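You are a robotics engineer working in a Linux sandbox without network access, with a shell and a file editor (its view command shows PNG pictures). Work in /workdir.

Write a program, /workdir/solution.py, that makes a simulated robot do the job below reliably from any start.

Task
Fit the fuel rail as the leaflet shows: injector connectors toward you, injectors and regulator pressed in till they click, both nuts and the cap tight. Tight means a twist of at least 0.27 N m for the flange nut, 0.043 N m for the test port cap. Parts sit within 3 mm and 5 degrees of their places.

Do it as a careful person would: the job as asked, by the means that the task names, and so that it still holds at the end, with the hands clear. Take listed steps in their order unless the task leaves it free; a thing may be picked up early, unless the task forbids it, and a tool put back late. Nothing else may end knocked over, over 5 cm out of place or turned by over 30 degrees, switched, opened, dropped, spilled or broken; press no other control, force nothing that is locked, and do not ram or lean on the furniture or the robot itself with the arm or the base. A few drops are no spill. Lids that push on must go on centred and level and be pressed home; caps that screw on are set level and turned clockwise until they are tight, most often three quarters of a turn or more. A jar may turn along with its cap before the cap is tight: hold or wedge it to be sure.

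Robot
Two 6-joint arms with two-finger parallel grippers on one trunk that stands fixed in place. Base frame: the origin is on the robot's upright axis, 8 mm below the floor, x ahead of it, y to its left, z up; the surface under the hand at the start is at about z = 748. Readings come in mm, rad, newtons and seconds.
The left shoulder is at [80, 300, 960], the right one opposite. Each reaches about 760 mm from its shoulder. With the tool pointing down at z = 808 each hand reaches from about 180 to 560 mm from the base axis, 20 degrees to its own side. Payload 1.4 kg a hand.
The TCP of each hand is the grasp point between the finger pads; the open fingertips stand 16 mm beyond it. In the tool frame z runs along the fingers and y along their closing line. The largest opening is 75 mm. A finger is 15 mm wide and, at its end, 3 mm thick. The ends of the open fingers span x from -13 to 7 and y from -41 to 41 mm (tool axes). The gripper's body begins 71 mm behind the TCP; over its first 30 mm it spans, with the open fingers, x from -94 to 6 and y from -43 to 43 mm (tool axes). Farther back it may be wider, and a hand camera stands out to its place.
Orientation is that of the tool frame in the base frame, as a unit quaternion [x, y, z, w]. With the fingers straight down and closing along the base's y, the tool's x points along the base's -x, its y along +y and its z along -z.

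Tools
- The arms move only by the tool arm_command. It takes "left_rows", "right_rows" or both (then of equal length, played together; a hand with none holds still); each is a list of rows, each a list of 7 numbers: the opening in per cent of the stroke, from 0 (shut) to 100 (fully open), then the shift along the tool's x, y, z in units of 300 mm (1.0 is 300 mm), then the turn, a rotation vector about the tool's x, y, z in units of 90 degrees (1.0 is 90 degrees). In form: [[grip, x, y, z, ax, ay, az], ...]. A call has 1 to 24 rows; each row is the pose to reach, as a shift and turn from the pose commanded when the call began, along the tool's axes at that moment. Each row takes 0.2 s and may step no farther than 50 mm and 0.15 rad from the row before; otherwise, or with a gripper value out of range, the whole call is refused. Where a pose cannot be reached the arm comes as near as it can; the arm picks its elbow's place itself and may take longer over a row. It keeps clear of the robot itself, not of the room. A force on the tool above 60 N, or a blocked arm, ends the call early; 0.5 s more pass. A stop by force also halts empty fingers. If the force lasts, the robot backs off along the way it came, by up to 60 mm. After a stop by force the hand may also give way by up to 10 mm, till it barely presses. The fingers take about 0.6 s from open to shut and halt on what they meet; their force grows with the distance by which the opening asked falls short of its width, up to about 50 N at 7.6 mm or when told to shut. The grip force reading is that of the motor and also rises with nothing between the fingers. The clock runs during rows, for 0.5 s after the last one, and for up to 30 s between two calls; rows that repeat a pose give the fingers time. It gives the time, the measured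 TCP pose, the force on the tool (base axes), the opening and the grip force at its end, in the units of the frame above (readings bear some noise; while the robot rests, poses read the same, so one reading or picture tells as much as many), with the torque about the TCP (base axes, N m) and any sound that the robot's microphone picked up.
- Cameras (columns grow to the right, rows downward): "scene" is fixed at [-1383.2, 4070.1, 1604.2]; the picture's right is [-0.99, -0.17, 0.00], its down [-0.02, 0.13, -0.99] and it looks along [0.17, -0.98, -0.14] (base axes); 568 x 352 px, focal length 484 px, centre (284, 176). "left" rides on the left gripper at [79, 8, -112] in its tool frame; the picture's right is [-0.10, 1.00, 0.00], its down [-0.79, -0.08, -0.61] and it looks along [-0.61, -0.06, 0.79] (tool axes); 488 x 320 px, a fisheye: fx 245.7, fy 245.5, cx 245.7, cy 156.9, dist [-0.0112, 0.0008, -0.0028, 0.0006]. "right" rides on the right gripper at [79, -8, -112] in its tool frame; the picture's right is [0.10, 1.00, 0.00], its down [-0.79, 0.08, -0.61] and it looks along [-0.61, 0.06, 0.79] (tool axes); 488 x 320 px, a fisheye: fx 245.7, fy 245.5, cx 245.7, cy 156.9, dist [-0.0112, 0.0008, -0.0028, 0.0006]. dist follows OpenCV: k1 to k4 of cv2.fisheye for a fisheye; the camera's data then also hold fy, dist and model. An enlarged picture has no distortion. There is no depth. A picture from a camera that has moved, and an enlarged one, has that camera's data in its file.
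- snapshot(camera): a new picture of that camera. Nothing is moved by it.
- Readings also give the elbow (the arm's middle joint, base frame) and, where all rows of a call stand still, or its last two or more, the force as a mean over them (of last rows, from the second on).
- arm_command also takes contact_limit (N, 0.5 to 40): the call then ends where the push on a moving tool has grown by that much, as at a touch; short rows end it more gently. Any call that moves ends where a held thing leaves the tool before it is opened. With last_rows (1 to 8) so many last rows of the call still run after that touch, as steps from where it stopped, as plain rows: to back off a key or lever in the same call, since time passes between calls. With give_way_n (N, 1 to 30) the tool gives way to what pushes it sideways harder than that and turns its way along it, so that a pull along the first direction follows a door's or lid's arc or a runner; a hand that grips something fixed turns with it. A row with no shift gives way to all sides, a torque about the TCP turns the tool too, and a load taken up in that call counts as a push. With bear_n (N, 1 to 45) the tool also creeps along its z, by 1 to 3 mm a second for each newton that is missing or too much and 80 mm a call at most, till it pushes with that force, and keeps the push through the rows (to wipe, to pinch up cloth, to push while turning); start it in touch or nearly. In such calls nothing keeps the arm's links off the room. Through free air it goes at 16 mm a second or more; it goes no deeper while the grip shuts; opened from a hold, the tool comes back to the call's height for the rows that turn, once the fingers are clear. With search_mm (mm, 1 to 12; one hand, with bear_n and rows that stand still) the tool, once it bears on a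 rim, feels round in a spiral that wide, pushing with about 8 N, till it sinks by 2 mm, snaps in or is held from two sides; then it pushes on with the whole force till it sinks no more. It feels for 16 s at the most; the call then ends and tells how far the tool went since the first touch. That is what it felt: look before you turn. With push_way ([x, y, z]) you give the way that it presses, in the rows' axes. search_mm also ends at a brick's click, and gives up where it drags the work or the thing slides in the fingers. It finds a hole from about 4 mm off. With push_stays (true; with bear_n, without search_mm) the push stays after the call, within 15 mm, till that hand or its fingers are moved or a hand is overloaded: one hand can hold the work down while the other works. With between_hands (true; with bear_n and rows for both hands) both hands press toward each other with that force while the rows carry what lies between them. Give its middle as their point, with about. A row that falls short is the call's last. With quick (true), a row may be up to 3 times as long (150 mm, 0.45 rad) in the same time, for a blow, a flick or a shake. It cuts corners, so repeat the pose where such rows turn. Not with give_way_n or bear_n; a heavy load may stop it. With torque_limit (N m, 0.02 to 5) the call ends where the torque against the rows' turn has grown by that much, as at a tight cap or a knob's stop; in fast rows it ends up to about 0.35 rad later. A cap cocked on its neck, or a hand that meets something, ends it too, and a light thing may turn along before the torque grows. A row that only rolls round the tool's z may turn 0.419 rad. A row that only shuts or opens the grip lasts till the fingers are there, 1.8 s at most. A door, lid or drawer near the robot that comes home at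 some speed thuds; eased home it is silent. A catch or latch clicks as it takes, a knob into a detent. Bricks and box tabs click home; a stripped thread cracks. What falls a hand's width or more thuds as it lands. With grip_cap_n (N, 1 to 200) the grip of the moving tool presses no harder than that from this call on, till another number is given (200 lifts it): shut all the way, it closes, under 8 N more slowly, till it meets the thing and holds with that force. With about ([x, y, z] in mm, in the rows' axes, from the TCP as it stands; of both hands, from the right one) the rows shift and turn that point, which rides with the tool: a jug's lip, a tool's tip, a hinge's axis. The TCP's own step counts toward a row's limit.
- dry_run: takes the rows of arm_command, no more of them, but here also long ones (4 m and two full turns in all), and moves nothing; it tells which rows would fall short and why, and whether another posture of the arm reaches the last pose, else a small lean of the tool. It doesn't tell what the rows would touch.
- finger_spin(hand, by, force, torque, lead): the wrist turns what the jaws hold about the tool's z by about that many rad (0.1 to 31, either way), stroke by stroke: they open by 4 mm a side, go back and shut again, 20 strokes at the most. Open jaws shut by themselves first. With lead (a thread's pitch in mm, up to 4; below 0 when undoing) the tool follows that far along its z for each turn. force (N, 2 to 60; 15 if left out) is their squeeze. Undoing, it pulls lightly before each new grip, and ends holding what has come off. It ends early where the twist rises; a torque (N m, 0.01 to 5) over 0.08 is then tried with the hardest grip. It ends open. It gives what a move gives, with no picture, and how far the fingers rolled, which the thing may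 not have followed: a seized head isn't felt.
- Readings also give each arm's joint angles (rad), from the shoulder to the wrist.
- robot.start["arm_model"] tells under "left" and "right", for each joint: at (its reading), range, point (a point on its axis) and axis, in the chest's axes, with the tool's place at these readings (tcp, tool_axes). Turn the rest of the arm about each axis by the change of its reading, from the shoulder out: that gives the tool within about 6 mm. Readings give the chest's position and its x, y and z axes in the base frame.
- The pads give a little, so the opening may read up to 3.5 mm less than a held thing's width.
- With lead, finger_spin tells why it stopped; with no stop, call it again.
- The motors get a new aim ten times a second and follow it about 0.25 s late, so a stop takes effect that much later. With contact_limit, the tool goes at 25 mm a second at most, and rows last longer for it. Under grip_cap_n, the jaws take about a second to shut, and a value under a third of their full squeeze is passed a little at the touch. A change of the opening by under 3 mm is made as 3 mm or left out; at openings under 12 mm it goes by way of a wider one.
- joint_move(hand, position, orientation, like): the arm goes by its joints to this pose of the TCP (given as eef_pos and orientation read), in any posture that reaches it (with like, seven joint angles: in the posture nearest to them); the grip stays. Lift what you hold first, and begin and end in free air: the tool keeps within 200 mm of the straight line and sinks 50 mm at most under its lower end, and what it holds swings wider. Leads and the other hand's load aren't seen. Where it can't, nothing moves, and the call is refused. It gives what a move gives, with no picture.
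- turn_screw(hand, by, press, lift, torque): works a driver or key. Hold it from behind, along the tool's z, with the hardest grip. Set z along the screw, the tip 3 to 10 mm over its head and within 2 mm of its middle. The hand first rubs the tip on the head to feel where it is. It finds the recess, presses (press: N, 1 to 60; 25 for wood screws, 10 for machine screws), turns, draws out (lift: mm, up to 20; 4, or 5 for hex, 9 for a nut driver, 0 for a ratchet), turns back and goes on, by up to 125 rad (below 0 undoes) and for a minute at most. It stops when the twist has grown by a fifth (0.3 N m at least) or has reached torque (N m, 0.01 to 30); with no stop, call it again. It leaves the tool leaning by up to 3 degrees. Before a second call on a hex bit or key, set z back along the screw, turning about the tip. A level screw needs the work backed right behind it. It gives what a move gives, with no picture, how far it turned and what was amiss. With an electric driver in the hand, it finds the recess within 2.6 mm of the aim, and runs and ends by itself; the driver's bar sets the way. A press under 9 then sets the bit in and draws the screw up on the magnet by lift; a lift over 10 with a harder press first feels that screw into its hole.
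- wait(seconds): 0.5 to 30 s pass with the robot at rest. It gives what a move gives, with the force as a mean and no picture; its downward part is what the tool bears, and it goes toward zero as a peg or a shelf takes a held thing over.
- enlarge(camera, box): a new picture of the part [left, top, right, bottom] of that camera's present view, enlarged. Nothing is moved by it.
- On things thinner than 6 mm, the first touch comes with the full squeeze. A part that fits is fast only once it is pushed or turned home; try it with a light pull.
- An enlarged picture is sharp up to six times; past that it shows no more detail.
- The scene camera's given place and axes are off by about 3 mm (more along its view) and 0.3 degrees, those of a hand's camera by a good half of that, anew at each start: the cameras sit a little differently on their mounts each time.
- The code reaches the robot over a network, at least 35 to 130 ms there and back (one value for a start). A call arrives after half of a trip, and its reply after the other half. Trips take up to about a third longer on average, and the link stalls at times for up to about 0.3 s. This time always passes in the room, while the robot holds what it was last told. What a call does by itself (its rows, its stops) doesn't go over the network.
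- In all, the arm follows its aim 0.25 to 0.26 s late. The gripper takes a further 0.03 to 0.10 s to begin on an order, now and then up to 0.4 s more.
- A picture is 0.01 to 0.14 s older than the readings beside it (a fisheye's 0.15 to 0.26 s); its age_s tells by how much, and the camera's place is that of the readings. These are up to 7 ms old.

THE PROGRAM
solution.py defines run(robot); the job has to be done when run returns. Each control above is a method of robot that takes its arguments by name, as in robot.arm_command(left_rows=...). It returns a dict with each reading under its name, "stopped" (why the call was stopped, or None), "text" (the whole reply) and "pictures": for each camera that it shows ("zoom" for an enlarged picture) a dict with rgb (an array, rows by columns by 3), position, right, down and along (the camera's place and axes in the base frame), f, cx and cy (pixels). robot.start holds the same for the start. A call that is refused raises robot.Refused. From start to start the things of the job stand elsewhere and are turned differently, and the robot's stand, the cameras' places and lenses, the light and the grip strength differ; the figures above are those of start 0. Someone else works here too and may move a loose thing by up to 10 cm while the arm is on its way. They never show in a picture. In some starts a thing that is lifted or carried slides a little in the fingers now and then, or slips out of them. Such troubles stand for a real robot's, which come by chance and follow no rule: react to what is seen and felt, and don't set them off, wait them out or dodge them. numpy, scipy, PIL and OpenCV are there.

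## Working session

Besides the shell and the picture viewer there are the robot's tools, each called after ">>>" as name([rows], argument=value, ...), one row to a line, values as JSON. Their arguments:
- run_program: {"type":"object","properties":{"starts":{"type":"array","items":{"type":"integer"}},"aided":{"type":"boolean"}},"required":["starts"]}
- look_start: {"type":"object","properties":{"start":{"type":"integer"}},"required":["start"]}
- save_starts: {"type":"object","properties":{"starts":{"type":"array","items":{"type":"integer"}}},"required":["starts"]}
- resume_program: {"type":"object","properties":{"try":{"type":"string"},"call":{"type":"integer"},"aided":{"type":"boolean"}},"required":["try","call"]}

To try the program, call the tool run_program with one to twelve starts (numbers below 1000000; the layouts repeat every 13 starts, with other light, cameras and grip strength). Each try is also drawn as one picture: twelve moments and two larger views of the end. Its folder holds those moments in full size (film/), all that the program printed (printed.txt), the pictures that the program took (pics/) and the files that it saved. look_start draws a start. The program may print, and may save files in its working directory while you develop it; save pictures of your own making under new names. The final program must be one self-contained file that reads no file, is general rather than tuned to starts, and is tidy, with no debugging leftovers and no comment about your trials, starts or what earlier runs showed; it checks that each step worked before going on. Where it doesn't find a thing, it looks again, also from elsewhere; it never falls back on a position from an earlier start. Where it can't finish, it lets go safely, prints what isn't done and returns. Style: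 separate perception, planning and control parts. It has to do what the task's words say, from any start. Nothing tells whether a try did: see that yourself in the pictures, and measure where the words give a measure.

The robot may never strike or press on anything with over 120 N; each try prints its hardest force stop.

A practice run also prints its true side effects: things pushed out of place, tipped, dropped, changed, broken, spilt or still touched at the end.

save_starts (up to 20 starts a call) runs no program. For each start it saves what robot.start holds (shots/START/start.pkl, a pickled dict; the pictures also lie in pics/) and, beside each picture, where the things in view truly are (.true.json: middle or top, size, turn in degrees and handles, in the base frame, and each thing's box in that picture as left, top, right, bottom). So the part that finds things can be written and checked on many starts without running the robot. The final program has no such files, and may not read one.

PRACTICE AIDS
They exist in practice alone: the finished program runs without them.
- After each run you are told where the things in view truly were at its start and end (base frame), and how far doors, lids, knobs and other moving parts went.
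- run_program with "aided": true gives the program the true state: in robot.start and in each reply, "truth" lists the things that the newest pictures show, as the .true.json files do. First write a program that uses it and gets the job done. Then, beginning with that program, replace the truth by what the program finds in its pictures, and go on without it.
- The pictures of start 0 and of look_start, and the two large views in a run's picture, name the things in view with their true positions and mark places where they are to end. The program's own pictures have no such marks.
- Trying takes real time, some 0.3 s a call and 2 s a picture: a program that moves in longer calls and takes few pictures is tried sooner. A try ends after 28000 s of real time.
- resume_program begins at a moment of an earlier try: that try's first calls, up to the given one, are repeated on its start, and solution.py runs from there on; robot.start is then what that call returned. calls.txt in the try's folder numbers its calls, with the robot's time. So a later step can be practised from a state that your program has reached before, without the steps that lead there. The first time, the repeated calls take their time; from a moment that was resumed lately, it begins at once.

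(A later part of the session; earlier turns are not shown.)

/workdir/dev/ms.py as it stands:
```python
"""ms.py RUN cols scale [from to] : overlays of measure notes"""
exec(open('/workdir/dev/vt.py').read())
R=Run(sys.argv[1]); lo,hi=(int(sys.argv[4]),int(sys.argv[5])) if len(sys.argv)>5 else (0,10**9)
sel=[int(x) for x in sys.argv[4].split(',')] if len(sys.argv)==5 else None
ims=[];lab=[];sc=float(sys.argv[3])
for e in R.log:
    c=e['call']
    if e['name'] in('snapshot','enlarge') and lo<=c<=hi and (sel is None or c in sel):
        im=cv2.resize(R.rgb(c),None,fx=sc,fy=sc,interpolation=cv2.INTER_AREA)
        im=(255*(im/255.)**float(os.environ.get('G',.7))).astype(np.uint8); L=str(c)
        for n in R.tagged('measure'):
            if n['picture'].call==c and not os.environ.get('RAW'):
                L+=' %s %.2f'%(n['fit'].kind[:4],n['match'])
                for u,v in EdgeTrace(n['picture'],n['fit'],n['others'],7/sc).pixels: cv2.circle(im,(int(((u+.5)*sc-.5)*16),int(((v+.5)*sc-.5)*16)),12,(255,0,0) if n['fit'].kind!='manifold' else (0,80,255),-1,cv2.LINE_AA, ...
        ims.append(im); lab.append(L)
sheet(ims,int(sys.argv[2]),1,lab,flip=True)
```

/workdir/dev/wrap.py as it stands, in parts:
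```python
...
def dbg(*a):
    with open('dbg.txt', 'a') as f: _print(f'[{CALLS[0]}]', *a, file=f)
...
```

>>> run_program(starts=[39,27,28,29,43,31,32,33,34,35,36,25], aided=true)

```text
start 39: the program ran to its end; ended at 1213 s after 554 calls; force stops 0; side effects: none; picture: runs/048_start39/film.png
truly, at the start (base frame, mm): injector seal middle [384.0, 270.0, 783.0], turned -88.0 degrees; injector seal middle [448.0, 273.0, 783.0], turned -88.0 degrees; injector seal middle [512.0, 275.0, 783.0], turned -88.0 degrees; injector seal middle [576.0, 277.0, 783.0], turned -88.0 degrees; fuel rail middle [411.0, -49.0, 773.0], turned -85.0 degrees; rail spacer middle [414.0, -302.0, 783.0], turned -87.0 degrees; rail spacer middle [478.0, -300.0, 783.0], turned -87.0 degrees; green injector middle [501.0, 382.0, 759.0], turned 48.0 degrees; green injector middle [707.0, 29.0, 759.0], turned 166.0 degrees; green injector middle [662.0, 381.0, 759.0], turned 117.0 degrees; green injector middle [684.0, 214.0, 759.0], turned -60.0 degrees; flange nut middle [417.0, -371.0, 774.0], turned -87.0 degrees; flange nut middle [481.0, -368.0, 774.0], turned -87.0 degrees; pressure regulator middle [384.0, -466.0, 768.0], turned 94.0 degrees; test port cap middle [550.0, -365.0, 778.0], turned -87.0 degrees; injector block middle [482.0, 236.0, 763.0], turned -88.0 degrees
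truly, at the end (base frame, mm): injector seal middle [523.0, -7.0, 824.0], turned -57.0 degrees; injector seal middle [527.0, -98.0, 825.0], turned -88.0 degrees; injector seal middle [521.0, 84.0, 824.0], turned -162.0 degrees; injector seal middle [530.0, -189.0, 824.0], turned -67.0 degrees; fuel rail middle [411.0, -49.0, 773.0], turned -85.0 degrees; rail spacer middle [414.0, -302.0, 783.0], turned -87.0 degrees; rail spacer middle [478.0, -300.0, 783.0], turned -87.0 degrees; green injector middle [514.0, -7.0, 850.0], turned -85.0 degrees; green injector middle [707.0, 29.0, 759.0], turned 166.0 degrees; green injector middle [518.0, -98.0, 850.0], turned -87.0 degrees; green injector middle [684.0, 214.0, 759.0], turned -60.0 degrees; flange nut middle [417.0, -371.0, 774.0], turned -87.0 degrees; flange nut middle [481.0, -368.0, 774.0], turned -87.0 degrees; pressure regulator middle [384.0, -466.0, 768.0], turned 94.0 degrees; test port cap middle [550.0, -365.0, 778.0], turned -87.0 degrees; nut driver middle [555.0, -497.0, 826.0], turned -66.0 degrees
UNDONE ['2 injector', '2 spacer', '1 rail', '2 nut', '1 cap', '1 regulator']

start 27: the program ran to its end; ended at 1284 s after 555 calls; force stops 6, the hardest at 67 N; side effects: none; picture: runs/048_start27/film.png
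truly, at the start (base frame, mm): injector seal middle [285.0, 106.0, 771.0], turned -85.0 degrees; injector seal middle [347.0, 111.0, 771.0], turned -85.0 degrees; injector seal middle [408.0, 117.0, 771.0], turned -85.0 degrees; injector seal middle [469.0, 122.0, 771.0], turned -85.0 degrees; fuel rail middle [313.0, -208.0, 762.0], turned -79.0 degrees; rail spacer middle [261.0, -496.0, 772.0], turned -88.0 degrees; rail spacer middle [322.0, -494.0, 772.0], turned -88.0 degrees; green injector middle [448.0, -65.0, 757.0], turned 136.0 degrees; green injector middle [248.0, 157.0, 749.0], turned -60.0 degrees; green injector middle [554.0, -199.0, 754.0], turned 13.0 degrees; green injector middle [524.0, 129.0, 749.0], turned 170.0 degrees; flange nut middle [263.0, -562.0, 763.0], turned -88.0 degrees; flange nut middle [325.0, -560.0, 763.0], turned -88.0 degrees; pressure regulator middle [582.0, -413.0, 757.0], turned -78.0 degrees; test port cap middle [391.0, -557.0, 767.0], turned -88.0 degrees; injector block middle [380.0, 78.0, 752.0], turned -85.0 degrees
truly, at the end (base frame, mm): injector seal middle [422.0, -122.0, 811.0], turned -137.0 degrees; injector seal middle [418.0, -209.0, 811.0], turned 72.0 degrees; injector seal middle [411.0, -383.0, 811.0], turned 133.0 degrees; injector seal middle [414.0, -296.0, 811.0], turned 147.0 degrees; fuel rail middle [313.0, -208.0, 762.0], turned -79.0 degrees; rail spacer middle [261.0, -496.0, 772.0], turned -88.0 degrees; rail spacer middle [322.0, -494.0, 772.0], turned -88.0 degrees; green injector middle [410.0, -209.0, 836.0], turned -90.0 degrees; green injector middle [413.0, -122.0, 836.0], turned -93.0 degrees; green injector middle [554.0, -199.0, 754.0], turned 13.0 degrees; green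 injector middle [403.0, -383.0, 836.0], turned -90.0 degrees; flange nut middle [263.0, -562.0, 763.0], turned -88.0 degrees; flange nut middle [325.0, -560.0, 763.0], turned -88.0 degrees; pressure regulator middle [582.0, -413.0, 757.0], turned -78.0 degrees; test port cap middle [391.0, -557.0, 767.0], turned -88.0 degrees; rail parts block middle [354.0, -526.0, 753.0], turned -88.0 degrees
UNDONE ['1 injector', '2 spacer', '1 rail', '2 nut', '1 cap', '1 regulator']

start 28: the program ran to its end; ended at 755 s after 336 calls; force stops 1, the hardest at 60 N; side effects: none; picture: runs/048_start28/film.png
truly, at the start (base frame, mm): injector seal middle [534.0, 359.0, 763.0], turned -77.0 degrees; injector seal middle [589.0, 372.0, 763.0], turned -77.0 degrees; injector seal middle [643.0, 384.0, 763.0], turned -77.0 degrees; injector seal middle [698.0, 396.0, 763.0], turned -77.0 degrees; fuel rail middle [373.0, 100.0, 755.0], turned -91.0 degrees; rail spacer middle [360.0, -251.0, 764.0], turned -93.0 degrees; rail spacer middle [416.0, -254.0, 764.0], turned -93.0 degrees; green injector middle [461.0, 378.0, 743.0], turned 166.0 degrees; green injector middle [578.0, 92.0, 775.0], turned 177.0 degrees; flange nut middle [357.0, -311.0, 756.0], turned -93.0 degrees; flange nut middle [413.0, -314.0, 756.0], turned -93.0 degrees; pressure regulator middle [495.0, -159.0, 758.0], turned 164.0 degrees; test port cap middle [473.0, -317.0, 760.0], turned -93.0 degrees; rail parts block middle [442.0, -286.0, 747.0], turned -93.0 degrees; nut driver middle [417.0, -436.0, 802.0], turned -93.0 degrees
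truly, at the end (base frame, mm): injector seal middle [508.0, -32.0, 800.0], turned -125.0 degrees; injector seal middle [515.0, 47.0, 800.0], turned -140.0 degrees; injector seal middle [521.0, 126.0, 800.0], turned -140.0 degrees; injector seal middle [501.0, -112.0, 800.0], turned -98.0 degrees; fuel rail middle [373.0, 100.0, 755.0], turned -91.0 degrees; rail spacer middle [360.0, -251.0, 764.0], turned -93.0 degrees; rail spacer middle [416.0, -254.0, 764.0], turned -93.0 degrees; green injector middle [500.0, -32.0, 823.0], turned -94.0 degrees; green injector middle [578.0, 92.0, 775.0], turned 177.0 degrees; green injector middle [576.0, 192.0, 746.0], turned 126.0 degrees; green injector middle [640.0, -40.0, 745.0], turned -3.0 degrees; flange nut middle [357.0, -311.0, 756.0], turned -93.0 degrees; flange nut middle [413.0, -314.0, 756.0], turned -93.0 degrees; pressure regulator middle [495.0, -159.0, 758.0], turned 164.0 degrees; test port cap middle [473.0, -317.0, 760.0], turned -93.0 degrees; nut driver middle [417.0, -436.0, 802.0], turned -93.0 degrees
UNDONE ['3 injector', '2 spacer', '1 rail', '2 nut', '1 cap', '1 regulator']

start 29: the program ran to its end; ended at 1392 s after 653 calls; force stops 0; side effects: none; picture: runs/048_start29/film.png
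truly, at the start (base frame, mm): injector seal middle [431.0, 234.0, 763.0], turned -67.0 degrees; injector seal middle [486.0, 257.0, 763.0], turned -67.0 degrees; injector seal middle [541.0, 281.0, 763.0], turned -67.0 degrees; injector seal middle [596.0, 304.0, 763.0], turned -67.0 degrees; fuel rail middle [395.0, -80.0, 754.0], turned -95.0 degrees; rail spacer middle [345.0, -320.0, 764.0], turned -91.0 degrees; rail spacer middle [404.0, -322.0, 764.0], turned -91.0 degrees; green injector middle [570.0, 87.0, 750.0], turned -111.0 degrees; green injector middle [666.0, 280.0, 741.0], turned -152.0 degrees; green injector middle [286.0, 255.0, 741.0], turned 179.0 degrees; green injector middle [511.0, 334.0, 741.0], turned -7.0 degrees; flange nut middle [343.0, -384.0, 755.0], turned -91.0 degrees; flange nut middle [403.0, -385.0, 755.0], turned -91.0 degrees; pressure regulator middle [469.0, -327.0, 767.0], turned -91.0 degrees; test port cap middle [468.0, -387.0, 759.0], turned -91.0 degrees; rail parts block middle [433.0, -354.0, 745.0], turned -91.0 degrees
truly, at the end (base frame, mm): injector seal middle [490.0, -41.0, 802.0], turned -149.0 degrees; injector seal middle [489.0, 44.0, 802.0], turned 122.0 degrees; injector seal middle [491.0, -125.0, 802.0], turned -134.0 degrees; injector seal middle [492.0, -210.0, 802.0], turned -105.0 degrees; fuel rail middle [511.0, -71.0, 872.0], turned -89.0 degrees; rail spacer middle [531.0, 2.0, 851.0], turned -119.0 degrees; green injector middle [483.0, -125.0, 826.0], turned -92.0 degrees; green injector middle [484.0, -210.0, 826.0], turned -87.0 degrees; green injector middle [482.0, -41.0, 826.0], turned -89.0 degrees; green injector middle [480.0, 44.0, 826.0], turned -91.0 degrees; flange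 nut middle [531.0, 2.0, 879.0], turned 81.0 degrees; flange nut middle [403.0, -385.0, 755.0], turned -91.0 degrees; pressure regulator middle [469.0, -327.0, 767.0], turned -91.0 degrees; test port cap middle [468.0, -387.0, 759.0], turned -91.0 degrees; nut driver middle [465.0, -521.0, 804.0], turned -88.0 degrees; rail parts block middle [433.0, -354.0, 745.0], turned -91.0 degrees
UNDONE ['2 nut', '1 cap', '1 regulator']

start 43: the program ran to its end; ended at 871 s after 394 calls; force stops 0; side effects: none; picture: runs/048_start43/film.png
truly, at the start (base frame, mm): injector seal middle [388.0, 308.0, 780.0], turned -90.0 degrees; injector seal middle [452.0, 308.0, 780.0], turned -90.0 degrees; injector seal middle [516.0, 309.0, 780.0], turned -90.0 degrees; injector seal middle [581.0, 309.0, 780.0], turned -90.0 degrees; fuel rail middle [409.0, -25.0, 770.0], turned -91.0 degrees; rail spacer middle [393.0, -276.0, 780.0], turned -90.0 degrees; rail spacer middle [457.0, -275.0, 780.0], turned -90.0 degrees; green injector middle [311.0, 210.0, 756.0], turned 148.0 degrees; green injector middle [490.0, 399.0, 756.0], turned -42.0 degrees; flange nut middle [394.0, -344.0, 771.0], turned -90.0 degrees; flange nut middle [458.0, -343.0, 771.0], turned -90.0 degrees; pressure regulator middle [580.0, -206.0, 774.0], turned -41.0 degrees; test port cap middle [527.0, -343.0, 775.0], turned -90.0 degrees; rail parts block middle [489.0, -309.0, 760.0], turned -90.0 degrees; nut driver middle [462.0, -475.0, 823.0], turned -104.0 degrees; nut driver stand middle [462.0, -475.0, 764.0], turned -104.0 degrees
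truly, at the end (base frame, mm): injector seal middle [519.0, 27.0, 821.0], turned -119.0 degrees; injector seal middle [520.0, -64.0, 821.0], turned -166.0 degrees; injector seal middle [519.0, 118.0, 821.0], turned 110.0 degrees; injector seal middle [520.0, -155.0, 821.0], turned -150.0 degrees; fuel rail middle [409.0, -25.0, 770.0], turned -91.0 degrees; rail spacer middle [393.0, -276.0, 780.0], turned -90.0 degrees; rail spacer middle [457.0, -275.0, 780.0], turned -90.0 degrees; green injector middle [511.0, 26.0, 847.0], turned -87.0 degrees; green injector middle [673.0, 118.0, 758.0], turned 15.0 degrees; green injector middle [511.0, -64.0, 847.0], turned -90.0 degrees; green injector middle [660.0, -13.0, 761.0], turned -6.0 degrees; flange nut middle [394.0, -344.0, 771.0], turned -90.0 degrees; flange nut middle [458.0, -343.0, 771.0], turned -90.0 degrees; pressure regulator middle [580.0, -206.0, 774.0], turned -41.0 degrees; test port cap middle [527.0, -343.0, 775.0], turned -90.0 degrees; nut driver middle [462.0, -475.0, 823.0], turned -104.0 degrees
UNDONE ['2 injector', '2 spacer', '1 rail', '2 nut', '1 cap', '1 regulator']

start 31: the program ran to its end; ended at 1156 s after 554 calls; force stops 0; side effects: none; picture: runs/048_start31/film.png
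truly, at the start (base frame, mm): injector seal middle [417.0, 251.0, 761.0], turned -79.0 degrees; injector seal middle [472.0, 262.0, 761.0], turned -79.0 degrees; injector seal middle [527.0, 272.0, 761.0], turned -79.0 degrees; injector seal middle [582.0, 283.0, 761.0], turned -79.0 degrees; fuel rail middle [459.0, -45.0, 753.0], turned 91.0 degrees; rail spacer middle [502.0, -302.0, 762.0], turned -92.0 degrees; rail spacer middle [558.0, -304.0, 762.0], turned -92.0 degrees; green injector middle [374.0, -51.0, 741.0], turned -54.0 degrees; green injector middle [697.0, 283.0, 741.0], turned 0.0 degrees; green injector middle [443.0, 346.0, 741.0], turned -47.0 degrees; flange nut middle [499.0, -361.0, 754.0], turned -92.0 degrees; flange nut middle [555.0, -364.0, 754.0], turned -92.0 degrees; pressure regulator middle [610.0, -255.0, 748.0], turned -105.0 degrees; test port cap middle [616.0, -366.0, 758.0], turned -92.0 degrees; nut driver middle [513.0, -484.0, 800.0], turned -79.0 degrees; nut driver stand middle [513.0, -484.0, 747.0], turned -79.0 degrees
truly, at the end (base frame, mm): injector seal middle [563.0, 4.0, 798.0], turned -6.0 degrees; injector seal middle [567.0, -75.0, 798.0], turned -27.0 degrees; injector seal middle [560.0, 83.0, 798.0], turned -11.0 degrees; injector seal middle [568.0, -155.0, 798.0], turned -57.0 degrees; fuel rail middle [459.0, -45.0, 753.0], turned 91.0 degrees; rail spacer middle [502.0, -302.0, 762.0], turned -92.0 degrees; rail spacer middle [558.0, -304.0, 762.0], turned -92.0 degrees; green injector middle [555.0, 3.0, 820.0], turned -86.0 degrees; green injector middle [697.0, 283.0, 741.0], turned 0.0 degrees; green injector middle [554.0, -81.0, 829.0], turned 123.0 degrees; green injector middle [694.0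, 25.0, 741.0], turned 159.0 degrees; flange nut middle [499.0, -361.0, 754.0], turned -92.0 degrees; flange nut middle [555.0, -364.0, 754.0], turned -92.0 degrees; pressure regulator middle [610.0, -255.0, 748.0], turned -105.0 degrees; nut driver middle [513.0, -484.0, 800.0], turned -79.0 degrees; nut driver stand middle [513.0, -484.0, 747.0], turned -79.0 degrees
UNDONE ['3 injector', '2 spacer', '1 rail', '2 nut', '1 cap', '1 regulator']

start 32: the program ran to its end; ended at 1621 s after 722 calls; force stops 0; side effects: none; picture: runs/048_start32/film.png
truly, at the start (base frame, mm): injector seal middle [431.0, 266.0, 778.0], turned -93.0 degrees; injector seal middle [488.0, 263.0, 778.0], turned -93.0 degrees; injector seal middle [545.0, 259.0, 778.0], turned -93.0 degrees; fuel rail middle [352.0, -77.0, 769.0], turned -94.0 degrees; rail spacer middle [445.0, -305.0, 778.0], turned -100.0 degrees; rail spacer middle [502.0, -315.0, 778.0], turned -100.0 degrees; green injector middle [455.0, 42.0, 758.0], turned -154.0 degrees; green injector middle [508.0, 118.0, 767.0], turned 65.0 degrees; green injector middle [523.0, 339.0, 757.0], turned 72.0 degrees; flange nut middle [435.0, -365.0, 770.0], turned -100.0 degrees; flange nut middle [491.0, -375.0, 770.0], turned -100.0 degrees; pressure regulator middle [649.0, -176.0, 765.0], turned 7.0 degrees; test port cap middle [552.0, -385.0, 774.0], turned -100.0 degrees; injector block middle [514.0, 228.0, 760.0], turned -93.0 degrees; rail parts block middle [524.0, -350.0, 761.0], turned -100.0 degrees
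truly, at the end (base frame, mm): injector seal middle [525.0, -24.0, 815.0], turned -111.0 degrees; injector seal middle [531.0, 57.0, 815.0], turned -154.0 degrees; injector seal middle [520.0, -105.0, 815.0], turned -126.0 degrees; injector seal middle [514.0, -185.0, 815.0], turned 174.0 degrees; fuel rail middle [543.0, -55.0, 882.0], turned -94.0 degrees; rail spacer middle [568.0, 14.0, 861.0], turned -63.0 degrees; rail spacer middle [557.0, -148.0, 861.0], turned -82.0 degrees; green injector middle [506.0, -185.0, 838.0], turned -92.0 degrees; green injector middle [523.0, 56.0, 838.0], turned -92.0 degrees; green injector middle [512.0, -105.0, 838.0], turned -93.0 degrees; green injector middle [518.0, -24.0, 838.0], turned -95.0 degrees; flange nut middle [568.0, 13.0, 887.0], turned 129.0 degrees; flange nut middle [491.0, -375.0, 770.0], turned -100.0 degrees; pressure regulator middle [649.0, -176.0, 765.0], turned 7.0 degrees; test port cap middle [552.0, -386.0, 774.0], turned -100.0 degrees; nut driver middle [466.0, -515.0, 817.0], turned -130.0 degrees
UNDONE ['2 nut', '1 cap', '1 regulator']

start 33: the program ran to its end; ended at 1230 s after 586 calls; force stops 1, the hardest at 68 N; side effects: none; picture: runs/048_start33/film.png
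truly, at the start (base frame, mm): injector seal middle [378.0, 291.0, 772.0], turned -85.0 degrees; injector seal middle [437.0, 296.0, 772.0], turned -85.0 degrees; injector seal middle [496.0, 302.0, 772.0], turned -85.0 degrees; injector seal middle [555.0, 307.0, 772.0], turned -85.0 degrees; fuel rail middle [414.0, -12.0, 763.0], turned -80.0 degrees; rail spacer middle [407.0, -294.0, 772.0], turned -82.0 degrees; rail spacer middle [466.0, -285.0, 772.0], turned -82.0 degrees; green injector middle [520.0, 181.0, 754.0], turned 68.0 degrees; green injector middle [659.0, 173.0, 750.0], turned -94.0 degrees; green injector middle [495.0, 366.0, 750.0], turned -149.0 degrees; green injector middle [384.0, 381.0, 750.0], turned 117.0 degrees; flange nut middle [416.0, -356.0, 764.0], turned -82.0 degrees; flange nut middle [475.0, -348.0, 764.0], turned -82.0 degrees; pressure regulator middle [697.0, -127.0, 759.0], turned -2.0 degrees; test port cap middle [538.0, -339.0, 768.0], turned -82.0 degrees; nut driver middle [548.0, -473.0, 812.0], turned -88.0 degrees
truly, at the end (base frame, mm): injector seal middle [527.0, 21.0, 810.0], turned -85.0 degrees; injector seal middle [534.0, -63.0, 811.0], turned -115.0 degrees; injector seal middle [542.0, -146.0, 810.0], turned -113.0 degrees; injector seal middle [520.0, 104.0, 810.0], turned 35.0 degrees; fuel rail middle [414.0, -12.0, 763.0], turned -80.0 degrees; rail spacer middle [565.0, 67.0, 858.0], turned -124.0 degrees; rail spacer middle [580.0, -101.0, 858.0], turned -135.0 degrees; green injector middle [526.0, -63.0, 834.0], turned -87.0 degrees; green injector middle [511.0, 104.0, 834.0], turned -85.0 degrees; green injector middle [534.0, -147.0, 834.0], turned -86.0 degrees; green injector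 middle [519.0, 20.0, 834.0], turned -83.0 degrees; flange nut middle [416.0, -356.0, 764.0], turned -82.0 degrees; flange nut middle [475.0, -348.0, 764.0], turned -82.0 degrees; pressure regulator middle [697.0, -127.0, 759.0], turned -2.0 degrees; test port cap middle [538.0, -339.0, 768.0], turned -82.0 degrees; nut driver middle [548.0, -473.0, 812.0], turned -88.0 degrees
UNDONE ['1 rail', '2 nut', '1 cap', '1 regulator']

start 34: the program ran to its end; ended at 1054 s after 524 calls; force stops 0; side effects: none; picture: runs/048_start34/film.png
truly, at the start (base frame, mm): injector seal middle [392.0, 172.0, 771.0], turned -92.0 degrees; injector seal middle [449.0, 171.0, 771.0], turned -92.0 degrees; injector seal middle [506.0, 169.0, 771.0], turned -92.0 degrees; injector seal middle [563.0, 168.0, 771.0], turned -92.0 degrees; fuel rail middle [374.0, -123.0, 762.0], turned -100.0 degrees; rail spacer middle [349.0, -365.0, 771.0], turned -93.0 degrees; rail spacer middle [406.0, -368.0, 771.0], turned -93.0 degrees; green injector middle [603.0, 50.0, 750.0], turned 112.0 degrees; green injector middle [431.0, 256.0, 750.0], turned 163.0 degrees; green injector middle [639.0, 226.0, 750.0], turned 112.0 degrees; flange nut middle [346.0, -426.0, 763.0], turned -93.0 degrees; flange nut middle [403.0, -428.0, 763.0], turned -93.0 degrees; pressure regulator middle [467.0, -374.0, 774.0], turned -93.0 degrees; test port cap middle [465.0, -431.0, 767.0], turned -93.0 degrees; rail parts block middle [433.0, -399.0, 754.0], turned -93.0 degrees; injector block middle [476.0, 137.0, 753.0], turned -92.0 degrees
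truly, at the end (base frame, mm): injector seal middle [509.0, -33.0, 808.0], turned -121.0 degrees; injector seal middle [506.0, -114.0, 808.0], turned -135.0 degrees; injector seal middle [504.0, -194.0, 808.0], turned -77.0 degrees; injector seal middle [502.0, -275.0, 808.0], turned 178.0 degrees; fuel rail middle [374.0, -123.0, 762.0], turned -100.0 degrees; rail spacer middle [349.0, -365.0, 771.0], turned -93.0 degrees; rail spacer middle [406.0, -368.0, 771.0], turned -93.0 degrees; green injector middle [504.0, -106.0, 832.0], turned -161.0 degrees; green injector middle [501.0, -33.0, 831.0], turned -92.0 degrees; green injector middle [639.0, 226.0, 750.0], turned 112.0 degrees; flange nut middle [346.0, -426.0, 763.0], turned -93.0 degrees; flange nut middle [403.0, -428.0, 763.0], turned -93.0 degrees; pressure regulator middle [467.0, -374.0, 774.0], turned -93.0 degrees; test port cap middle [465.0, -431.0, 767.0], turned -93.0 degrees; rail parts block middle [433.0, -399.0, 754.0], turned -93.0 degrees; nut driver middle [594.0, -583.0, 810.0], turned -79.0 degrees
UNDONE ['3 injector', '2 spacer', '1 rail', '2 nut', '1 cap', '1 regulator']

start 35: the program ran to its end; ended at 868 s after 353 calls; force stops 1, the hardest at 60 N; side effects: none; picture: runs/048_start35/film.png
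truly, at the start (base frame, mm): injector seal middle [334.0, 389.0, 765.0], turned -104.0 degrees; injector seal middle [389.0, 375.0, 765.0], turned -104.0 degrees; injector seal middle [444.0, 362.0, 765.0], turned -104.0 degrees; injector seal middle [498.0, 348.0, 765.0], turned -104.0 degrees; fuel rail middle [358.0, 47.0, 757.0], turned -83.0 degrees; rail spacer middle [445.0, -245.0, 766.0], turned -84.0 degrees; rail spacer middle [501.0, -240.0, 766.0], turned -84.0 degrees; green injector middle [291.0, 458.0, 744.0], turned -171.0 degrees; green injector middle [608.0, 210.0, 744.0], turned -25.0 degrees; green injector middle [483.0, 237.0, 745.0], turned 90.0 degrees; green injector middle [356.0, 494.0, 744.0], turned 124.0 degrees; flange nut middle [451.0, -305.0, 758.0], turned -84.0 degrees; flange nut middle [507.0, -300.0, 758.0], turned -84.0 degrees; pressure regulator middle [586.0, -182.0, 752.0], turned -96.0 degrees; test port cap middle [568.0, -293.0, 761.0], turned -84.0 degrees; injector block middle [408.0, 336.0, 748.0], turned -104.0 degrees
truly, at the end (base frame, mm): injector seal middle [478.0, -7.0, 802.0], turned -173.0 degrees; injector seal middle [350.0, 317.0, 765.0], turned -110.0 degrees; injector seal middle [485.0, -87.0, 802.0], turned 171.0 degrees; injector seal middle [498.0, 348.0, 765.0], turned -104.0 degrees; fuel rail middle [358.0, 47.0, 757.0], turned -83.0 degrees; rail spacer middle [445.0, -245.0, 766.0], turned -84.0 degrees; rail spacer middle [501.0, -240.0, 766.0], turned -84.0 degrees; green injector middle [291.0, 458.0, 744.0], turned -171.0 degrees; green injector middle [608.0, 210.0, 744.0], turned -25.0 degrees; green injector middle [483.0, 237.0, 745.0], turned 90.0 degrees; green injector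 middle [356.0, 494.0, 744.0], turned 124.0 degrees; flange nut middle [451.0, -305.0, 758.0], turned -84.0 degrees; flange nut middle [507.0, -300.0, 758.0], turned -84.0 degrees; pressure regulator middle [586.0, -182.0, 752.0], turned -96.0 degrees; test port cap middle [568.0, -293.0, 761.0], turned -84.0 degrees; nut driver middle [464.0, -421.0, 804.0], turned -109.0 degrees
UNDONE ['3 seal', '4 injector', '2 spacer', '1 rail', '2 nut', '1 cap', '1 regulator']

start 36: the program ran to its end; ended at 1303 s after 626 calls; force stops 0; side effects: none; picture: runs/048_start36/film.png
truly, at the start (base frame, mm): injector seal middle [372.0, 353.0, 765.0], turned -92.0 degrees; injector seal middle [436.0, 351.0, 765.0], turned -92.0 degrees; injector seal middle [500.0, 350.0, 765.0], turned -92.0 degrees; injector seal middle [564.0, 348.0, 765.0], turned -92.0 degrees; fuel rail middle [378.0, -21.0, 756.0], turned -89.0 degrees; rail spacer middle [372.0, -288.0, 766.0], turned -85.0 degrees; rail spacer middle [436.0, -282.0, 766.0], turned -85.0 degrees; green injector middle [430.0, 69.0, 748.0], turned -176.0 degrees; green injector middle [650.0, 144.0, 744.0], turned 18.0 degrees; green injector middle [287.0, 251.0, 742.0], turned 155.0 degrees; green injector middle [444.0, 198.0, 743.0], turned -30.0 degrees; flange nut middle [379.0, -356.0, 757.0], turned -85.0 degrees; flange nut middle [442.0, -350.0, 757.0], turned -85.0 degrees; pressure regulator middle [444.0, -74.0, 759.0], turned 90.0 degrees; test port cap middle [512.0, -344.0, 761.0], turned -85.0 degrees; injector block middle [467.0, 313.0, 745.0], turned -92.0 degrees
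truly, at the end (base frame, mm): injector seal middle [501.0, 17.0, 807.0], turned -88.0 degrees; injector seal middle [504.0, -74.0, 807.0], turned -73.0 degrees; injector seal middle [499.0, 108.0, 807.0], turned 32.0 degrees; injector seal middle [505.0, -164.0, 807.0], turned -89.0 degrees; fuel rail middle [523.0, -16.0, 882.0], turned -89.0 degrees; rail spacer middle [545.0, 63.0, 859.0], turned -93.0 degrees; green injector middle [494.0, -74.0, 833.0], turned -88.0 degrees; green injector middle [497.0, -165.0, 833.0], turned -87.0 degrees; green injector middle [492.0, 17.0, 833.0], turned -92.0 degrees; green injector middle [490.0, 108.0, 833.0], turned -89.0 degrees; flange nut middle [545.0, 63.0, 890.0], turned -96.0 degrees; flange nut middle [442.0, -350.0, 757.0], turned -85.0 degrees; pressure regulator middle [444.0, -74.0, 759.0], turned 90.0 degrees; test port cap middle [512.0, -344.0, 761.0], turned -85.0 degrees; nut driver middle [526.0, -487.0, 809.0], turned -92.0 degrees; rail parts block middle [471.0, -313.0, 746.0], turned -85.0 degrees
UNDONE ['2 nut', '1 cap', '1 regulator']

start 25: the program ran to its end; ended at 1138 s after 536 calls; force stops 0; side effects: none; picture: runs/048_start25/film.png
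truly, at the start (base frame, mm): injector seal middle [374.0, 297.0, 768.0], turned -85.0 degrees; injector seal middle [436.0, 303.0, 768.0], turned -85.0 degrees; injector seal middle [499.0, 309.0, 768.0], turned -85.0 degrees; injector seal middle [561.0, 314.0, 768.0], turned -85.0 degrees; fuel rail middle [405.0, -17.0, 759.0], turned -85.0 degrees; rail spacer middle [424.0, -285.0, 769.0], turned -85.0 degrees; rail spacer middle [487.0, -279.0, 769.0], turned -85.0 degrees; green injector middle [320.0, 28.0, 745.0], turned 160.0 degrees; green injector middle [625.0, 380.0, 745.0], turned -114.0 degrees; green injector middle [506.0, 369.0, 745.0], turned -89.0 degrees; green injector middle [424.0, 404.0, 745.0], turned -19.0 degrees; flange nut middle [430.0, -352.0, 760.0], turned -85.0 degrees; flange nut middle [493.0, -346.0, 760.0], turned -85.0 degrees; pressure regulator middle [599.0, -193.0, 762.0], turned -109.0 degrees; test port cap middle [561.0, -340.0, 764.0], turned -85.0 degrees; injector block middle [471.0, 269.0, 749.0], turned -85.0 degrees
truly, at the end (base frame, mm): injector seal middle [526.0, 28.0, 809.0], turned -129.0 degrees; injector seal middle [535.0, -61.0, 809.0], turned -115.0 degrees; injector seal middle [542.0, -150.0, 809.0], turned -101.0 degrees; injector seal middle [423.0, -152.0, 746.0], turned 155.0 degrees; fuel rail middle [405.0, -17.0, 759.0], turned -85.0 degrees; rail spacer middle [583.0, -101.0, 860.0], turned -115.0 degrees; rail spacer middle [566.0, 76.0, 860.0], turned -99.0 degrees; green injector middle [518.0, 27.0, 834.0], turned -82.0 degrees; green injector middle [510.0, 116.0, 834.0], turned -87.0 degrees; green injector middle [534.0, -150.0, 834.0], turned -86.0 degrees; green injector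 middle [526.0, -62.0, 834.0], turned -83.0 degrees; flange nut middle [430.0, -352.0, 760.0], turned -85.0 degrees; flange nut middle [493.0, -346.0, 760.0], turned -85.0 degrees; pressure regulator middle [599.0, -193.0, 762.0], turned -109.0 degrees; test port cap middle [561.0, -340.0, 764.0], turned -85.0 degrees; nut driver middle [520.0, -462.0, 811.0], turned -105.0 degrees
UNDONE ['1 rail', '2 nut', '1 cap', '1 regulator']
```

```bash
cd /workdir && cat > dev/sum.sh <<'E'
# sum.sh RUN : setbacks and checkpoints of each start
for d in runs/$1*; do echo "== ${d#runs/}: $(grep CHECKPOINT $d/dbg.txt | awk '{printf "%s %s, ",$4,$3}')"; grep -E "SETBACK|missing \['|Error|TEXT.*(thud|leant|crack|meet)" $d/dbg.txt | sed -E 's/SETBACK (the )?//; s/; the commanded.*//; s/ arm was stopped: stopped in row [0-9]+ \((left|right) hand\)//; s/there is no way to bring the ([a-z]+).*/noway \1/' | cut -c1-90 | awk '{k=$0; sub(/^[^ ]* /,"",k); if(k==p){n++}else{if(n)printf " x%d",n+1; printf "%s%s",(NR>1?"; ":"  "),$0; n=0}; p=k} END{if(n)printf " x%d",n+1; if(NR)print ""}'; done
E
sh dev/sum.sh 048
```

```text
== 048_start25: surveyed 129, seal 281, injector 467, spacer 515, rail 532, 
  [282] TEXT None ['heard: thud']; [515] noway rail x8
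== 048_start27: surveyed 130, seal 250, injector 550, 
  [373] injector is not between the fingers x3; [405] injector is not where it was x2; [479] right arm finds no way; [488] right: the force on the tool passed its limit at 64 N (the readings are from after t x2; [510] right: the force on the tool passed its limit at 65 N (the readings are from after t; [522] right: the force on the tool passed its limit at 63 N (the readings are from after t; [534] right: the force on the tool passed its limit at 67 N (the readings are from after t; [545] right: the force on the tool passed its limit at 62 N (the readings are from after t
== 048_start28: surveyed 133, seal 263, injector 331, 
  [250] right: the force on the tool passed its limit at 60 N (the readings are from after t; [310] noway injector x8
== 048_start29: surveyed 138, seal 276, injector 487, spacer 535, rail 569, nut 649, 
  [598] manifold is not where it was x8
== 048_start31: surveyed 134, seal 287, injector 544, 
  [363] injector is not where it was; [426] injector has not clicked x7
== 048_start32: surveyed 139, seal 256, injector 510, spacer 555, rail 587, nut 718, 
  [424] injector is not where it was; [624] manifold is not where it was x8
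== 048_start33: surveyed 129, seal 264, injector 512, spacer 565, rail 582, 
  [153] left: the force on the tool passed its limit at 68 N (the readings are from after th; [428] injector is not between the fingers x2; [565] noway rail x8
== 048_start34: surveyed 124, seal 267, injector 513, 
  [374] injector has not clicked x8
== 048_start35: surveyed 231, seal 349, 
  [159] missing ['regulator'] 27; [272] seal is not where it was; [334] right: the force on the tool passed its limit at 60 N (the readings are from after t; [338] right arm finds no way x5
== 048_start36: surveyed 126, seal 258, injector 472, spacer 523, rail 557, nut 622, 
  [450] injector has not clicked; [584] manifold is not where it was x8
== 048_start39: surveyed 232, seal 410, injector 549, 
  [159] missing ['regulator'] 27; [210] TEXT None ["left hand out of reach, approached as far as the arm can: row 9 (row 9: ; [532] noway injector x8
== 048_start43: surveyed 133, seal 267, injector 389, 
  [372] noway injector x8
```

```bash
cd /workdir && cat > dev/d.sh <<'E'
# d.sh RUN_START from to : compact log
awk -v a=$2 -v b=$3 '{c=substr($1,2)+0} c>=a&&c<=b' runs/$1/dbg.txt | grep -v "^\[[0-9]*\] TEXT stopped" | sed -E 's/ +/ /g; s/\[ /[/g; s/ \]/]/g; s/([0-9]\.[0-9])[0-9]+([] ])/\1\2/g; s/true-believed/tb/' | cut -c1-${W:-150}
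E
sed -i 's/s\/(\[0-9\]\\.\[0-9\])\[0-9\]+/s\/m 0\\.\/m .\/; s\/([0-9]\\.[0-9])[0-9]+/' dev/d.sh; sh dev/d.sh 048_start25 240 284; grep -h RESULT runs/048_start*/dbg.txt | grep seal | awk '{printf "%s/%s/%s ", $3,$5,$NF}'
```

```text
[240] tamp left 0.7 [6. 0. 16.] 0.9254508881385829
[242] see manifold m .77 n 769 [0.8 -0.7 0.6] [-0.1 0.0 -0.0]
[245] press 20 [-2.0 0.4 -4.9 0.2 0.8 -0.0] [-2.9 0.4 20.4] 15.0
[248] see manifold m .75 n 661 [0.1 0.7 0.1] [-0.3 -0.1 -0.0]
[248] see seal m .76 n 395 [-0.0 -0.0 0.3] [7.5 0.2 0.]
[248] RESULT 0.4 mm 7.6 deg seal tb [-1.2 4.9 2.1] yaw 35 tilt 8
[248] tamp left 0.6 [6. 0. 16.] 0.9150656462575348
[250] see manifold m .77 n 756 [1.0 -0.4 0.7] [-0.0 -0. -0.0]
[253] press 24 [-0.6 -0.7 -10.1 0.0 0.7 0.4] [-2.4 0.4 17.2] 0.0
[256] see manifold m .74 n 534 [-0.2 0.3 0.7] [-0.1 0. -0.0]
[256] see seal m .73 n 384 [0.1 -0.4 0.2] [7.8 -0.0 -0.]
[256] RESULT 0.6 mm 7.9 deg seal tb [-1.2 4.9 2.1] yaw 34 tilt 8
[256] tamp left 0.6 [6. 0. 16.] 0.9166398301575315
[258] see manifold m .77 n 787 [0.8 -0.1 0.2] [-0.0 0.0 -0.0]
[261] press 24 [-0.8 -0.6 -9.6 -0.3 0.3 -0.0] [-1.2 -0.2 18.2] 0.0
[264] see manifold m .75 n 654 [0.0 0.1 0.7] [-0.3 -0.2 -0.1]
[264] see seal m .75 n 377 [-0.0 0.3 0.2] [9.9 -0.2 0.]
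[264] RESULT 0.4 mm 10.0 deg seal tb [-1.2 5.9 3.1] yaw 34 tilt 10
[264] tamp left 0.6 [6. 0. 16.] 0.9166715680762455
[266] see manifold m .78 n 846 [1.2 0.1 0.5] [-0.1 0.0 0.1]
[269] press 24 [-2.7 2.8 -5.5 0.7 0.8 0.1] [-1.9 1.2 25.4] 0.0
[272] see manifold m .73 n 487 [-0.8 -0.0 0.5] [-0.0 0.0 -0.0]
[272] see seal m .76 n 390 [-0.1 -0.7 -0.0] [6.0 0.0 0.]
[272] RESULT 0.8 mm 6.0 deg seal tb [-1.2 4.9 2.1] yaw 35 tilt 6
[272] tamp left 0.6 [6. 0. 16.] 0.9139376806641681
[274] see manifold m .78 n 790 [1.1 -0.0 0.9] [-0.0 0.0 0.0]
[277] press 24 [-1.6 1.0 -8.6 0.4 0.4 -0.0] [0.1 -0.1 18.9] 0.0
[280] see manifold m .72 n 511 [-0.4 -0.0 0.3] [-0.0 0.0 -0.0]
[280] see seal m .33 n 389 [-0.0 0.7 -0.6] [-4.1 -0.1 0.]
[280] RESULT 1.0 mm 4.2 deg seal tb [-1.2 15.9 36.1] yaw 35 tilt 9
[281] CHECKPOINT 281 seal cpu 84
[281] plan injector 3.7 Lw22@0,28(30/5>59/0)boss Lw22@0,37(29/0>29/0)
[282] TEXT None ['heard: thud']
[283] see injector m .78 n 485 [1.2 -1.4 -2.3] [-0.0 2.1 -0.1]
0.7/0.7/0 1.2/1.8/2 0.8/0.6/0 0.4/7.6/8 0.6/7.9/8 0.4/10.0/10 0.8/6.0/6 1.0/4.2/9 0.4/0.3/0 0.8/0.8/0 0.6/0.3/0 0.6/0.4/0 0.8/0.4/0 0.9/1.0/0 0.9/0.7/0 0.5/0.8/0 0.8/0.7/0 0.8/0.8/0 0.8/0.9/6 1.4/5.3/5 0.7/0.5/0 1.3/7.3/17 1.1/4.4/16 1.0/12.9/13 0.6/6.4/14 1.7/4.2/9 0.5/1.1/6 1.1/0.9/0 0.5/0.5/0 0.8/0.4/0 1.0/1.0/0 0.7/0.5/0 0.8/0.7/0 1.1/0.9/0 1.0/2.2/3 0.5/6.4/6 0.6/0.8/0 1.4/0.6/0 1.0/1.0/0 0.3/7.8/8 0.8/1.4/1 0.7/3.6/3 0.9/0.6/0 0.8/0.5/0 0.8/5.7/5 0.8/0.6/0 0.6/4.7/4 0.6/0.6/0 1.5/1.3/2 2.3/12.1/13 0.8/1.2/1 1.0/2.0/2 0.9/6.6/6 0.9/3.4/3 0.7/0.5/0 0.7/6.7/7 0.6/1.0/0 1.2/6.8/6 0.8/0.9/0 0.5/7.3/7 2.5/9.7/11 0.3/6.0/7 0.8/1.0/0 1.0/0.7/0 0.9/0.5/0 0.6/5.0/6 0.5/0.8/0 1.0/0.6/0 
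```

```bash
cd /workdir && RAW=1 python3 dev/ms.py 048_start25 4 0.7 248,264,272,280; sh dev/d.sh 048_start25 222 240
```

```text
[223] see seal m .77 n 435 [-0.2 -0.0 -0.1] [0.0 0.0 -0.0]
[224] at grip [0.5 0.2 -0.6] [0.5 -0.5 1.7]
[225] gripped 22.0 23.2 [0.2 0.2 0.2] [-4.5 -0.3 0.2]
[227] see held seal m .67 n 349 [0.1 0.3 0.1] [0.0 0.0 -0.]
[231] see manifold m .74 n 712 [1.0 -0.1 0.5] [-0.1 -0.1 -0.0]
[233] see manifold m .82 n 724 [1.2 1.0 0.5] [0.1 -0.1 0.]
[234] at 6 [-0.0 0.1 5.7] [-0.0 -0.1 -0.0] [-2.3 0.6 2.2]
[235] see manifold m .77 n 425 [0.2 0.9 -0.5] [-0.0 -0.0 0.0]
[236] see manifold m .78 n 563 [0.1 0.0 -0.5] [0.1 -0.1 -0.0]
[236] see held seal m .52 n 462 [0.3 0.5 0.9] [0.1 -0.0 0.0]
[236] sight [0.1 -0.2 7.3] seal tb [-0.3 5.1 1.9] yaw 36 tilt 1
[237] at -3.5 [-0.2 0.7 -3.9] [-0.0 0.0 -0.2] [-7.3 2.2 0.6]
[240] tamp left 0.7 [6. 0. 16.] 0.9254508881385829
```

View /workdir/pics/a.png

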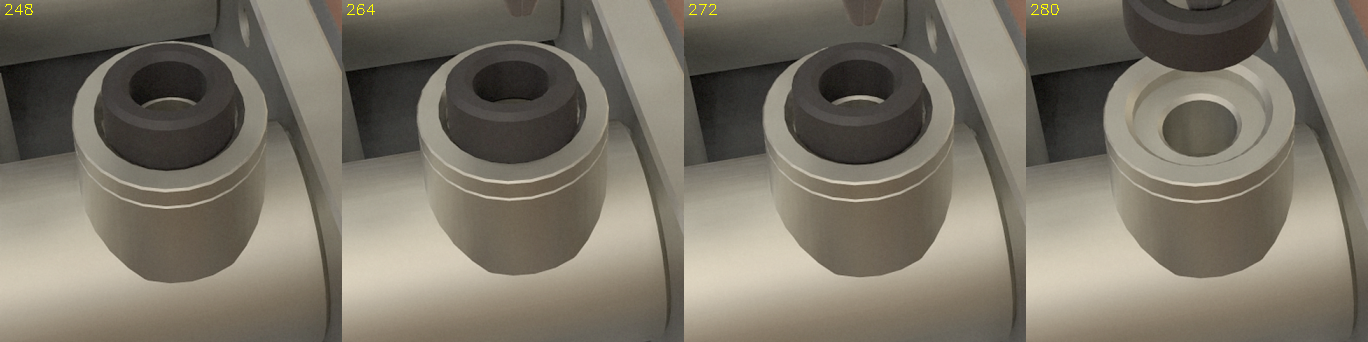

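```bash
cd /workdir && sh dev/d.sh 048_start31 340 426 | grep -v "see manifold\| at [0-9-]"; echo; sh dev/d.sh 048_start34 318 375 | grep -v "see manifold\| at [0-9-]"
```

```text
[340] gripped 11.3 12.0 [-0.3 -0.0 -0.5] [2.2 0.3 1.8]
[342] see held injector m .82 n 413 [0. -0.0 0.1] [-0.0 -0.0 -0.5]
[351] see held injector m .82 n 613 [-0.1 -0.1 0.0] [0.1 0.0 0.4]
[351] sight [0.8 -0.4 7.0] injector tb [-1.3 -2.4 -0.7] yaw 180 tilt 0
[354] lowered [1.6 0.4 11.9] [-9.2 5.2 5.3]
[357] plan injector 2.6 Rw40@-8,44(33/3>29/0)boss Rw22@0,47(29/0>29/0)
[361] see injector m .33 n 511 [1.9 3.3 6.8] [1.2 0.6 -0.5]
[363] see injector m .30 n 551 [0.5 -1.7 1.0] [1.5 -0.3 -1.6]
[363] SETBACK the injector is not where it was
[367] see injector m .58 n 422 [-1.5 -3.6 -6.9] [2.6 -0.5 -0.3]
[369] inspect injector [567.1 -62.5 831.2] right 0.7 0.7 167
[371] inspect injector [567.1 -62.5 831.2] right 0.5 0.4 584
[373] inspect injector [567.1 -62.5 831.2] right 0.5 0.4 968
[376] inspect injector [567.1 -62.5 831.2] right 0.5 0.4 1178
[376] plan injector 5.5 Lw14@-20,47(90/87>90/90)boss Rw22@0,36(29/0>29/0)
[381] see injector m .49 n 456 [-2.1 -1.1 7.5] [-0.6 0.3 0.8]
[383] see injector m .47 n 455 [0.4 -1.1 1.9] [2.0 -0.3 -0.0]
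[385] at grip [0.1 -0.7 0.9] [-1.5 2.6 3.1]
[386] gripped 11.3 12.0 [0.7 -0.1 0.8] [-7.1 4.8 5.5]
[388] see held injector m .43 n 436 [-0.3 0.2 -0.0] [0.3 -0.1 0.6]
[398] see held injector m .33 n 684 [-0.2 0.1 0.1] [0.3 0.1 1.1]
[398] sight [-0.4 1.4 7.5] injector tb [-1.7 -3.6 12.8] yaw 126 tilt 180
[402] lowered [0.2 -0.3 0.1] [-1.8 0.8 1.]
[406] plan injector 1.4 Rw22@0,36(30/0>29/0)
[410] see injector m .42 n 447 [0.0 -2.9 0.9] [-0.5 -1.2 -0.3]
[412] see injector m .40 n 477 [0.3 -1.0 -0.3] [-0.3 -0.7 0.7]
[413] at grip [-0.5 0.1 0.1] [-2.8 -1.5 1.3]
[414] gripped 18.6 19.5 [0.6 -0.9 -0.2] [-3.5 -1.4 1.1]
[415] see held injector m .42 n 383 [0.7 0.3 -0.0] [-0.1 0.6 2.7]
[416] twisted 11 [0.0 0.2 -0.8 0.0 0.2 0.4]
[417] see held injector m .42 n 369 [0.8 0.0 0.2] [-0.0 -1.4 0.0]
[418] twisted 3 [0.5 2.2 -0.7 0.3 0.2 0.1]
[419] see held injector m .41 n 373 [0.1 -0. 0.0] [-0.0 -0.3 0.0]
[420] lowered [1.1 2.3 0.2] [5.2 3.3 0.1]
[421] press 14 [-1.2 0.2 -3.4 0.0 0.4 0.1] [-5.4 -2.4 11.7] 18.6
[422] press 20 [-1.8 -0.1 -4.6 -0.0 0.5 0.1] [-2.2 0.6 20.9] 18.6
[423] press 27 [-3.8 -0.7 -8.1 -0.2 1.2 0.1] [-5.6 -2.5 24.6] 18.6
[424] press 35 [-6.0 -2. -14.4 -0.6 1.7 0.3] [-6.2 -2.4 29.5] 18.6
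[425] press 44 [-7.2 -2.7 -17.0 -0.9 1.9 0.8] [-2.8 -0.3 37.1] 18.6
[426] SETBACK the injector has not clicked

[319] see injector m .77 n 527 [-1.1 -2.6 -4.2] [-0.4 0.2 0.2]
[321] see injector m .82 n 454 [0.0 -0.3 0.1] [1.8 0.9 -0.1]
[322] at grip [0.4 -0.2 -1.1] [-7.5 4.9 1.4]
[323] gripped 18.4 19.8 [-0.2 0.2 -1.1] [-0.3 -0.0 1.9]
[325] see held injector m .79 n 356 [0.1 0.2 -0.1] [0.0 0.1 0.9]
[329] lowered [0.9 -0.2 0.1] [-2. -0.2 1.3]
[331] plan injector 3.8 Lw14@-21,47(9/0>90/90)boss Rw40@-8,44(19/0>20/0)
[333] see injector m .83 n 400 [0.2 -2.1 -0.4] [0.4 -0.5 0.2]
[335] see injector m .83 n 458 [-0.2 0.1 -0.7] [-0.0 -0.7 -0.1]
[337] at grip [0.0 0.4 0.8] [-1.3 0.3 -1.5]
[338] gripped 11.3 12.2 [-1.2 0.5 -0.2] [-3.0 1.6 0.5]
[340] see held injector m .86 n 400 [1.1 -0.0 0.8] [-0.1 -0.4 0.2]
[348] see held injector m .81 n 619 [-0.1 -0.0 0.0] [0.5 -0.1 0.0]
[348] sight [0.0 0.7 4.7] injector tb [1.9 0.5 -1.4] yaw -180 tilt 1
[351] lowered [3. 0.4 11.9] [-9.7 6.5 7.7]
[354] plan injector 1.4 Rw40@-8,38(23/4>20/0)
[358] see injector m .62 n 465 [-1.0 -2.9 -7.6] [4.2 2.4 0.0]
[360] see injector m .69 n 529 [0.7 0.0 -0.9] [0.2 0.3 -3.7]
[361] at grip [-0.0 0.0 -0.5] [-6.5 -2.6 -0.3]
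[363] gripped 35.8 35.2 [-0.0 -0.5 -0.5] [5.3 2.3 2.9]
[364] see held injector m .63 n 470 [0.8 -0.6 0.8] [0.4 -0.0 -0.9]
[366] twisted 25 [0.6 2.9 11.5 0.2 0.2 -0.0]
[367] see held injector m .64 n 480 [0.1 -0. -0.0] [-0.1 -0.2 0.0]
[368] lowered [0.6 3.2 8.4] [-0.1 -0.9 18.9]
[369] press 14 [-3.4 -0.8 2.0 -0.1 0.7 -0.3] [-2. -2.3 28.2] 35.8
[370] press 20 [-4.1 -1.5 -0.2 -0.3 0.9 -0.3] [-1.2 -3. 31.7] 35.8
[371] press 27 [-4.2 -1.9 -1.6 -0.5 1.1 -0.4] [-7.2 -3.5 35.3] 35.8
[372] press 35 [-4.5 -1.6 -3.6 -0.5 1.4 -0.4] [-6.7 -3.1 40.3] 35.8
[373] press 44 [-5.3 -2.3 -5. -0.5 1.2 -0.4] [3. 0.1 53.2] 35.8
[374] SETBACK the injector has not clicked
[375] plan injector 1.2 Rw40@-9,39(20/0>20/0)
```

```bash
cd /workdir && sh dev/d.sh 048_start34 348 351;  sh dev/d.sh 048_start34 375 393 | grep -v "see manifold"; sh dev/d.sh 048_start31 351 354; grep -h snap runs/048_start34/dbg.txt; grep RESULT runs/048_start3[14]/dbg.txt | grep seal | awk '{printf "%s/%s ",$5,$NF}'; RAW=1 python3 dev/ms.py 048_start34 4 0.7 347,348,358,360
```

```text
[348] see manifold m .81 n 770 [-0.2 -0.4 -0.3] [0.0 0.0 -0.0]
[348] see held injector m .81 n 619 [-0.1 -0.0 0.0] [0.5 -0.1 0.0]
[348] sight [0.0 0.7 4.7] injector tb [1.9 0.5 -1.4] yaw -180 tilt 1
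[349] at -3.5 [0.0 0.6 -3.0] [-0.3 -0.2 0.0] [-2.3 3.5 4.2]
[350] at -7.0 [1. 0.2 -3.7] [-0.8 -0.5 0.3] [-4.4 4.3 5.3]
[351] lowered [3. 0.4 11.9] [-9.7 6.5 7.7]
[375] plan injector 1.2 Rw40@-9,39(20/0>20/0)
[381] at 6 [0.8 -0.1 4.7] [0.0 -0.0 -0.1] [-4.2 -1.7 0.1]
[383] see held injector m .69 n 734 [-0.0 0.2 0.2] [-0.4 0.1 0.6]
[383] sight [1.1 0.5 5.7] injector tb [1.4 -2.4 -0.3] yaw -70 tilt 1
[384] at -3.5 [0.6 0.0 -2.5] [0.1 -0.1 0.2] [6.6 3.4 -1.]
[385] at -7.0 [0.2 -0.0 -6.7] [0.0 0.0 -0.1] [0.2 0.2 1.4]
[386] lowered [0.1 0.0 1.5] [-3.4 -0.2 3.9]
[387] press 14 [-0.5 -0.7 -0.8 -0.2 0.2 -0.0] [-0.9 -1.2 19.] 35.8
[388] press 20 [-1.0 -1.3 -2.4 -0.4 0.4 -0.0] [-3.3 -1.6 24.5] 35.8
[389] press 27 [-3. -2.3 -5.8 -0.7 1.0 -0.0] [-3.1 -1.6 27.7] 35.8
[390] press 35 [-4.4 -2.9 -9.7 -0.8 1.2 -0.0] [-4.6 -0.7 30.6] 35.8
[391] press 44 [-4.8 -3.5 -12.2 -1.0 1.4 -0.0] [-3.7 -0.9 37.3] 35.8
[392] SETBACK the injector has not clicked
[393] plan injector 1.2 Rw40@-9,38(21/0>20/0)
[351] see manifold m .80 n 831 [-0.4 -0.1 -0.1] [0.1 -0.0 -0.0]
[351] see held injector m .82 n 613 [-0.1 -0.1 0.0] [0.1 0.0 0.4]
[351] sight [0.8 -0.4 7.0] injector tb [-1.3 -2.4 -0.7] yaw 180 tilt 0
[352] at -3.5 [0.3 -1.0 -3.1] [-0.2 -0.1 0.1] [-2.2 -1. 1.8]
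[353] at -7.0 [0.1 -0.9 -3.8] [-0.7 -0.6 0.0] [-4. 1.2 2.8]
[354] lowered [1.6 0.4 11.9] [-9.2 5.2 5.3]
[311] TEXT None ['heard: snap']
7.3/17 4.4/16 12.9/13 6.4/14 4.2/9 1.1/6 0.9/0 0.5/0 1.0/0 7.8/8 1.4/1 3.6/3 0.6/0 0.5/0 
```

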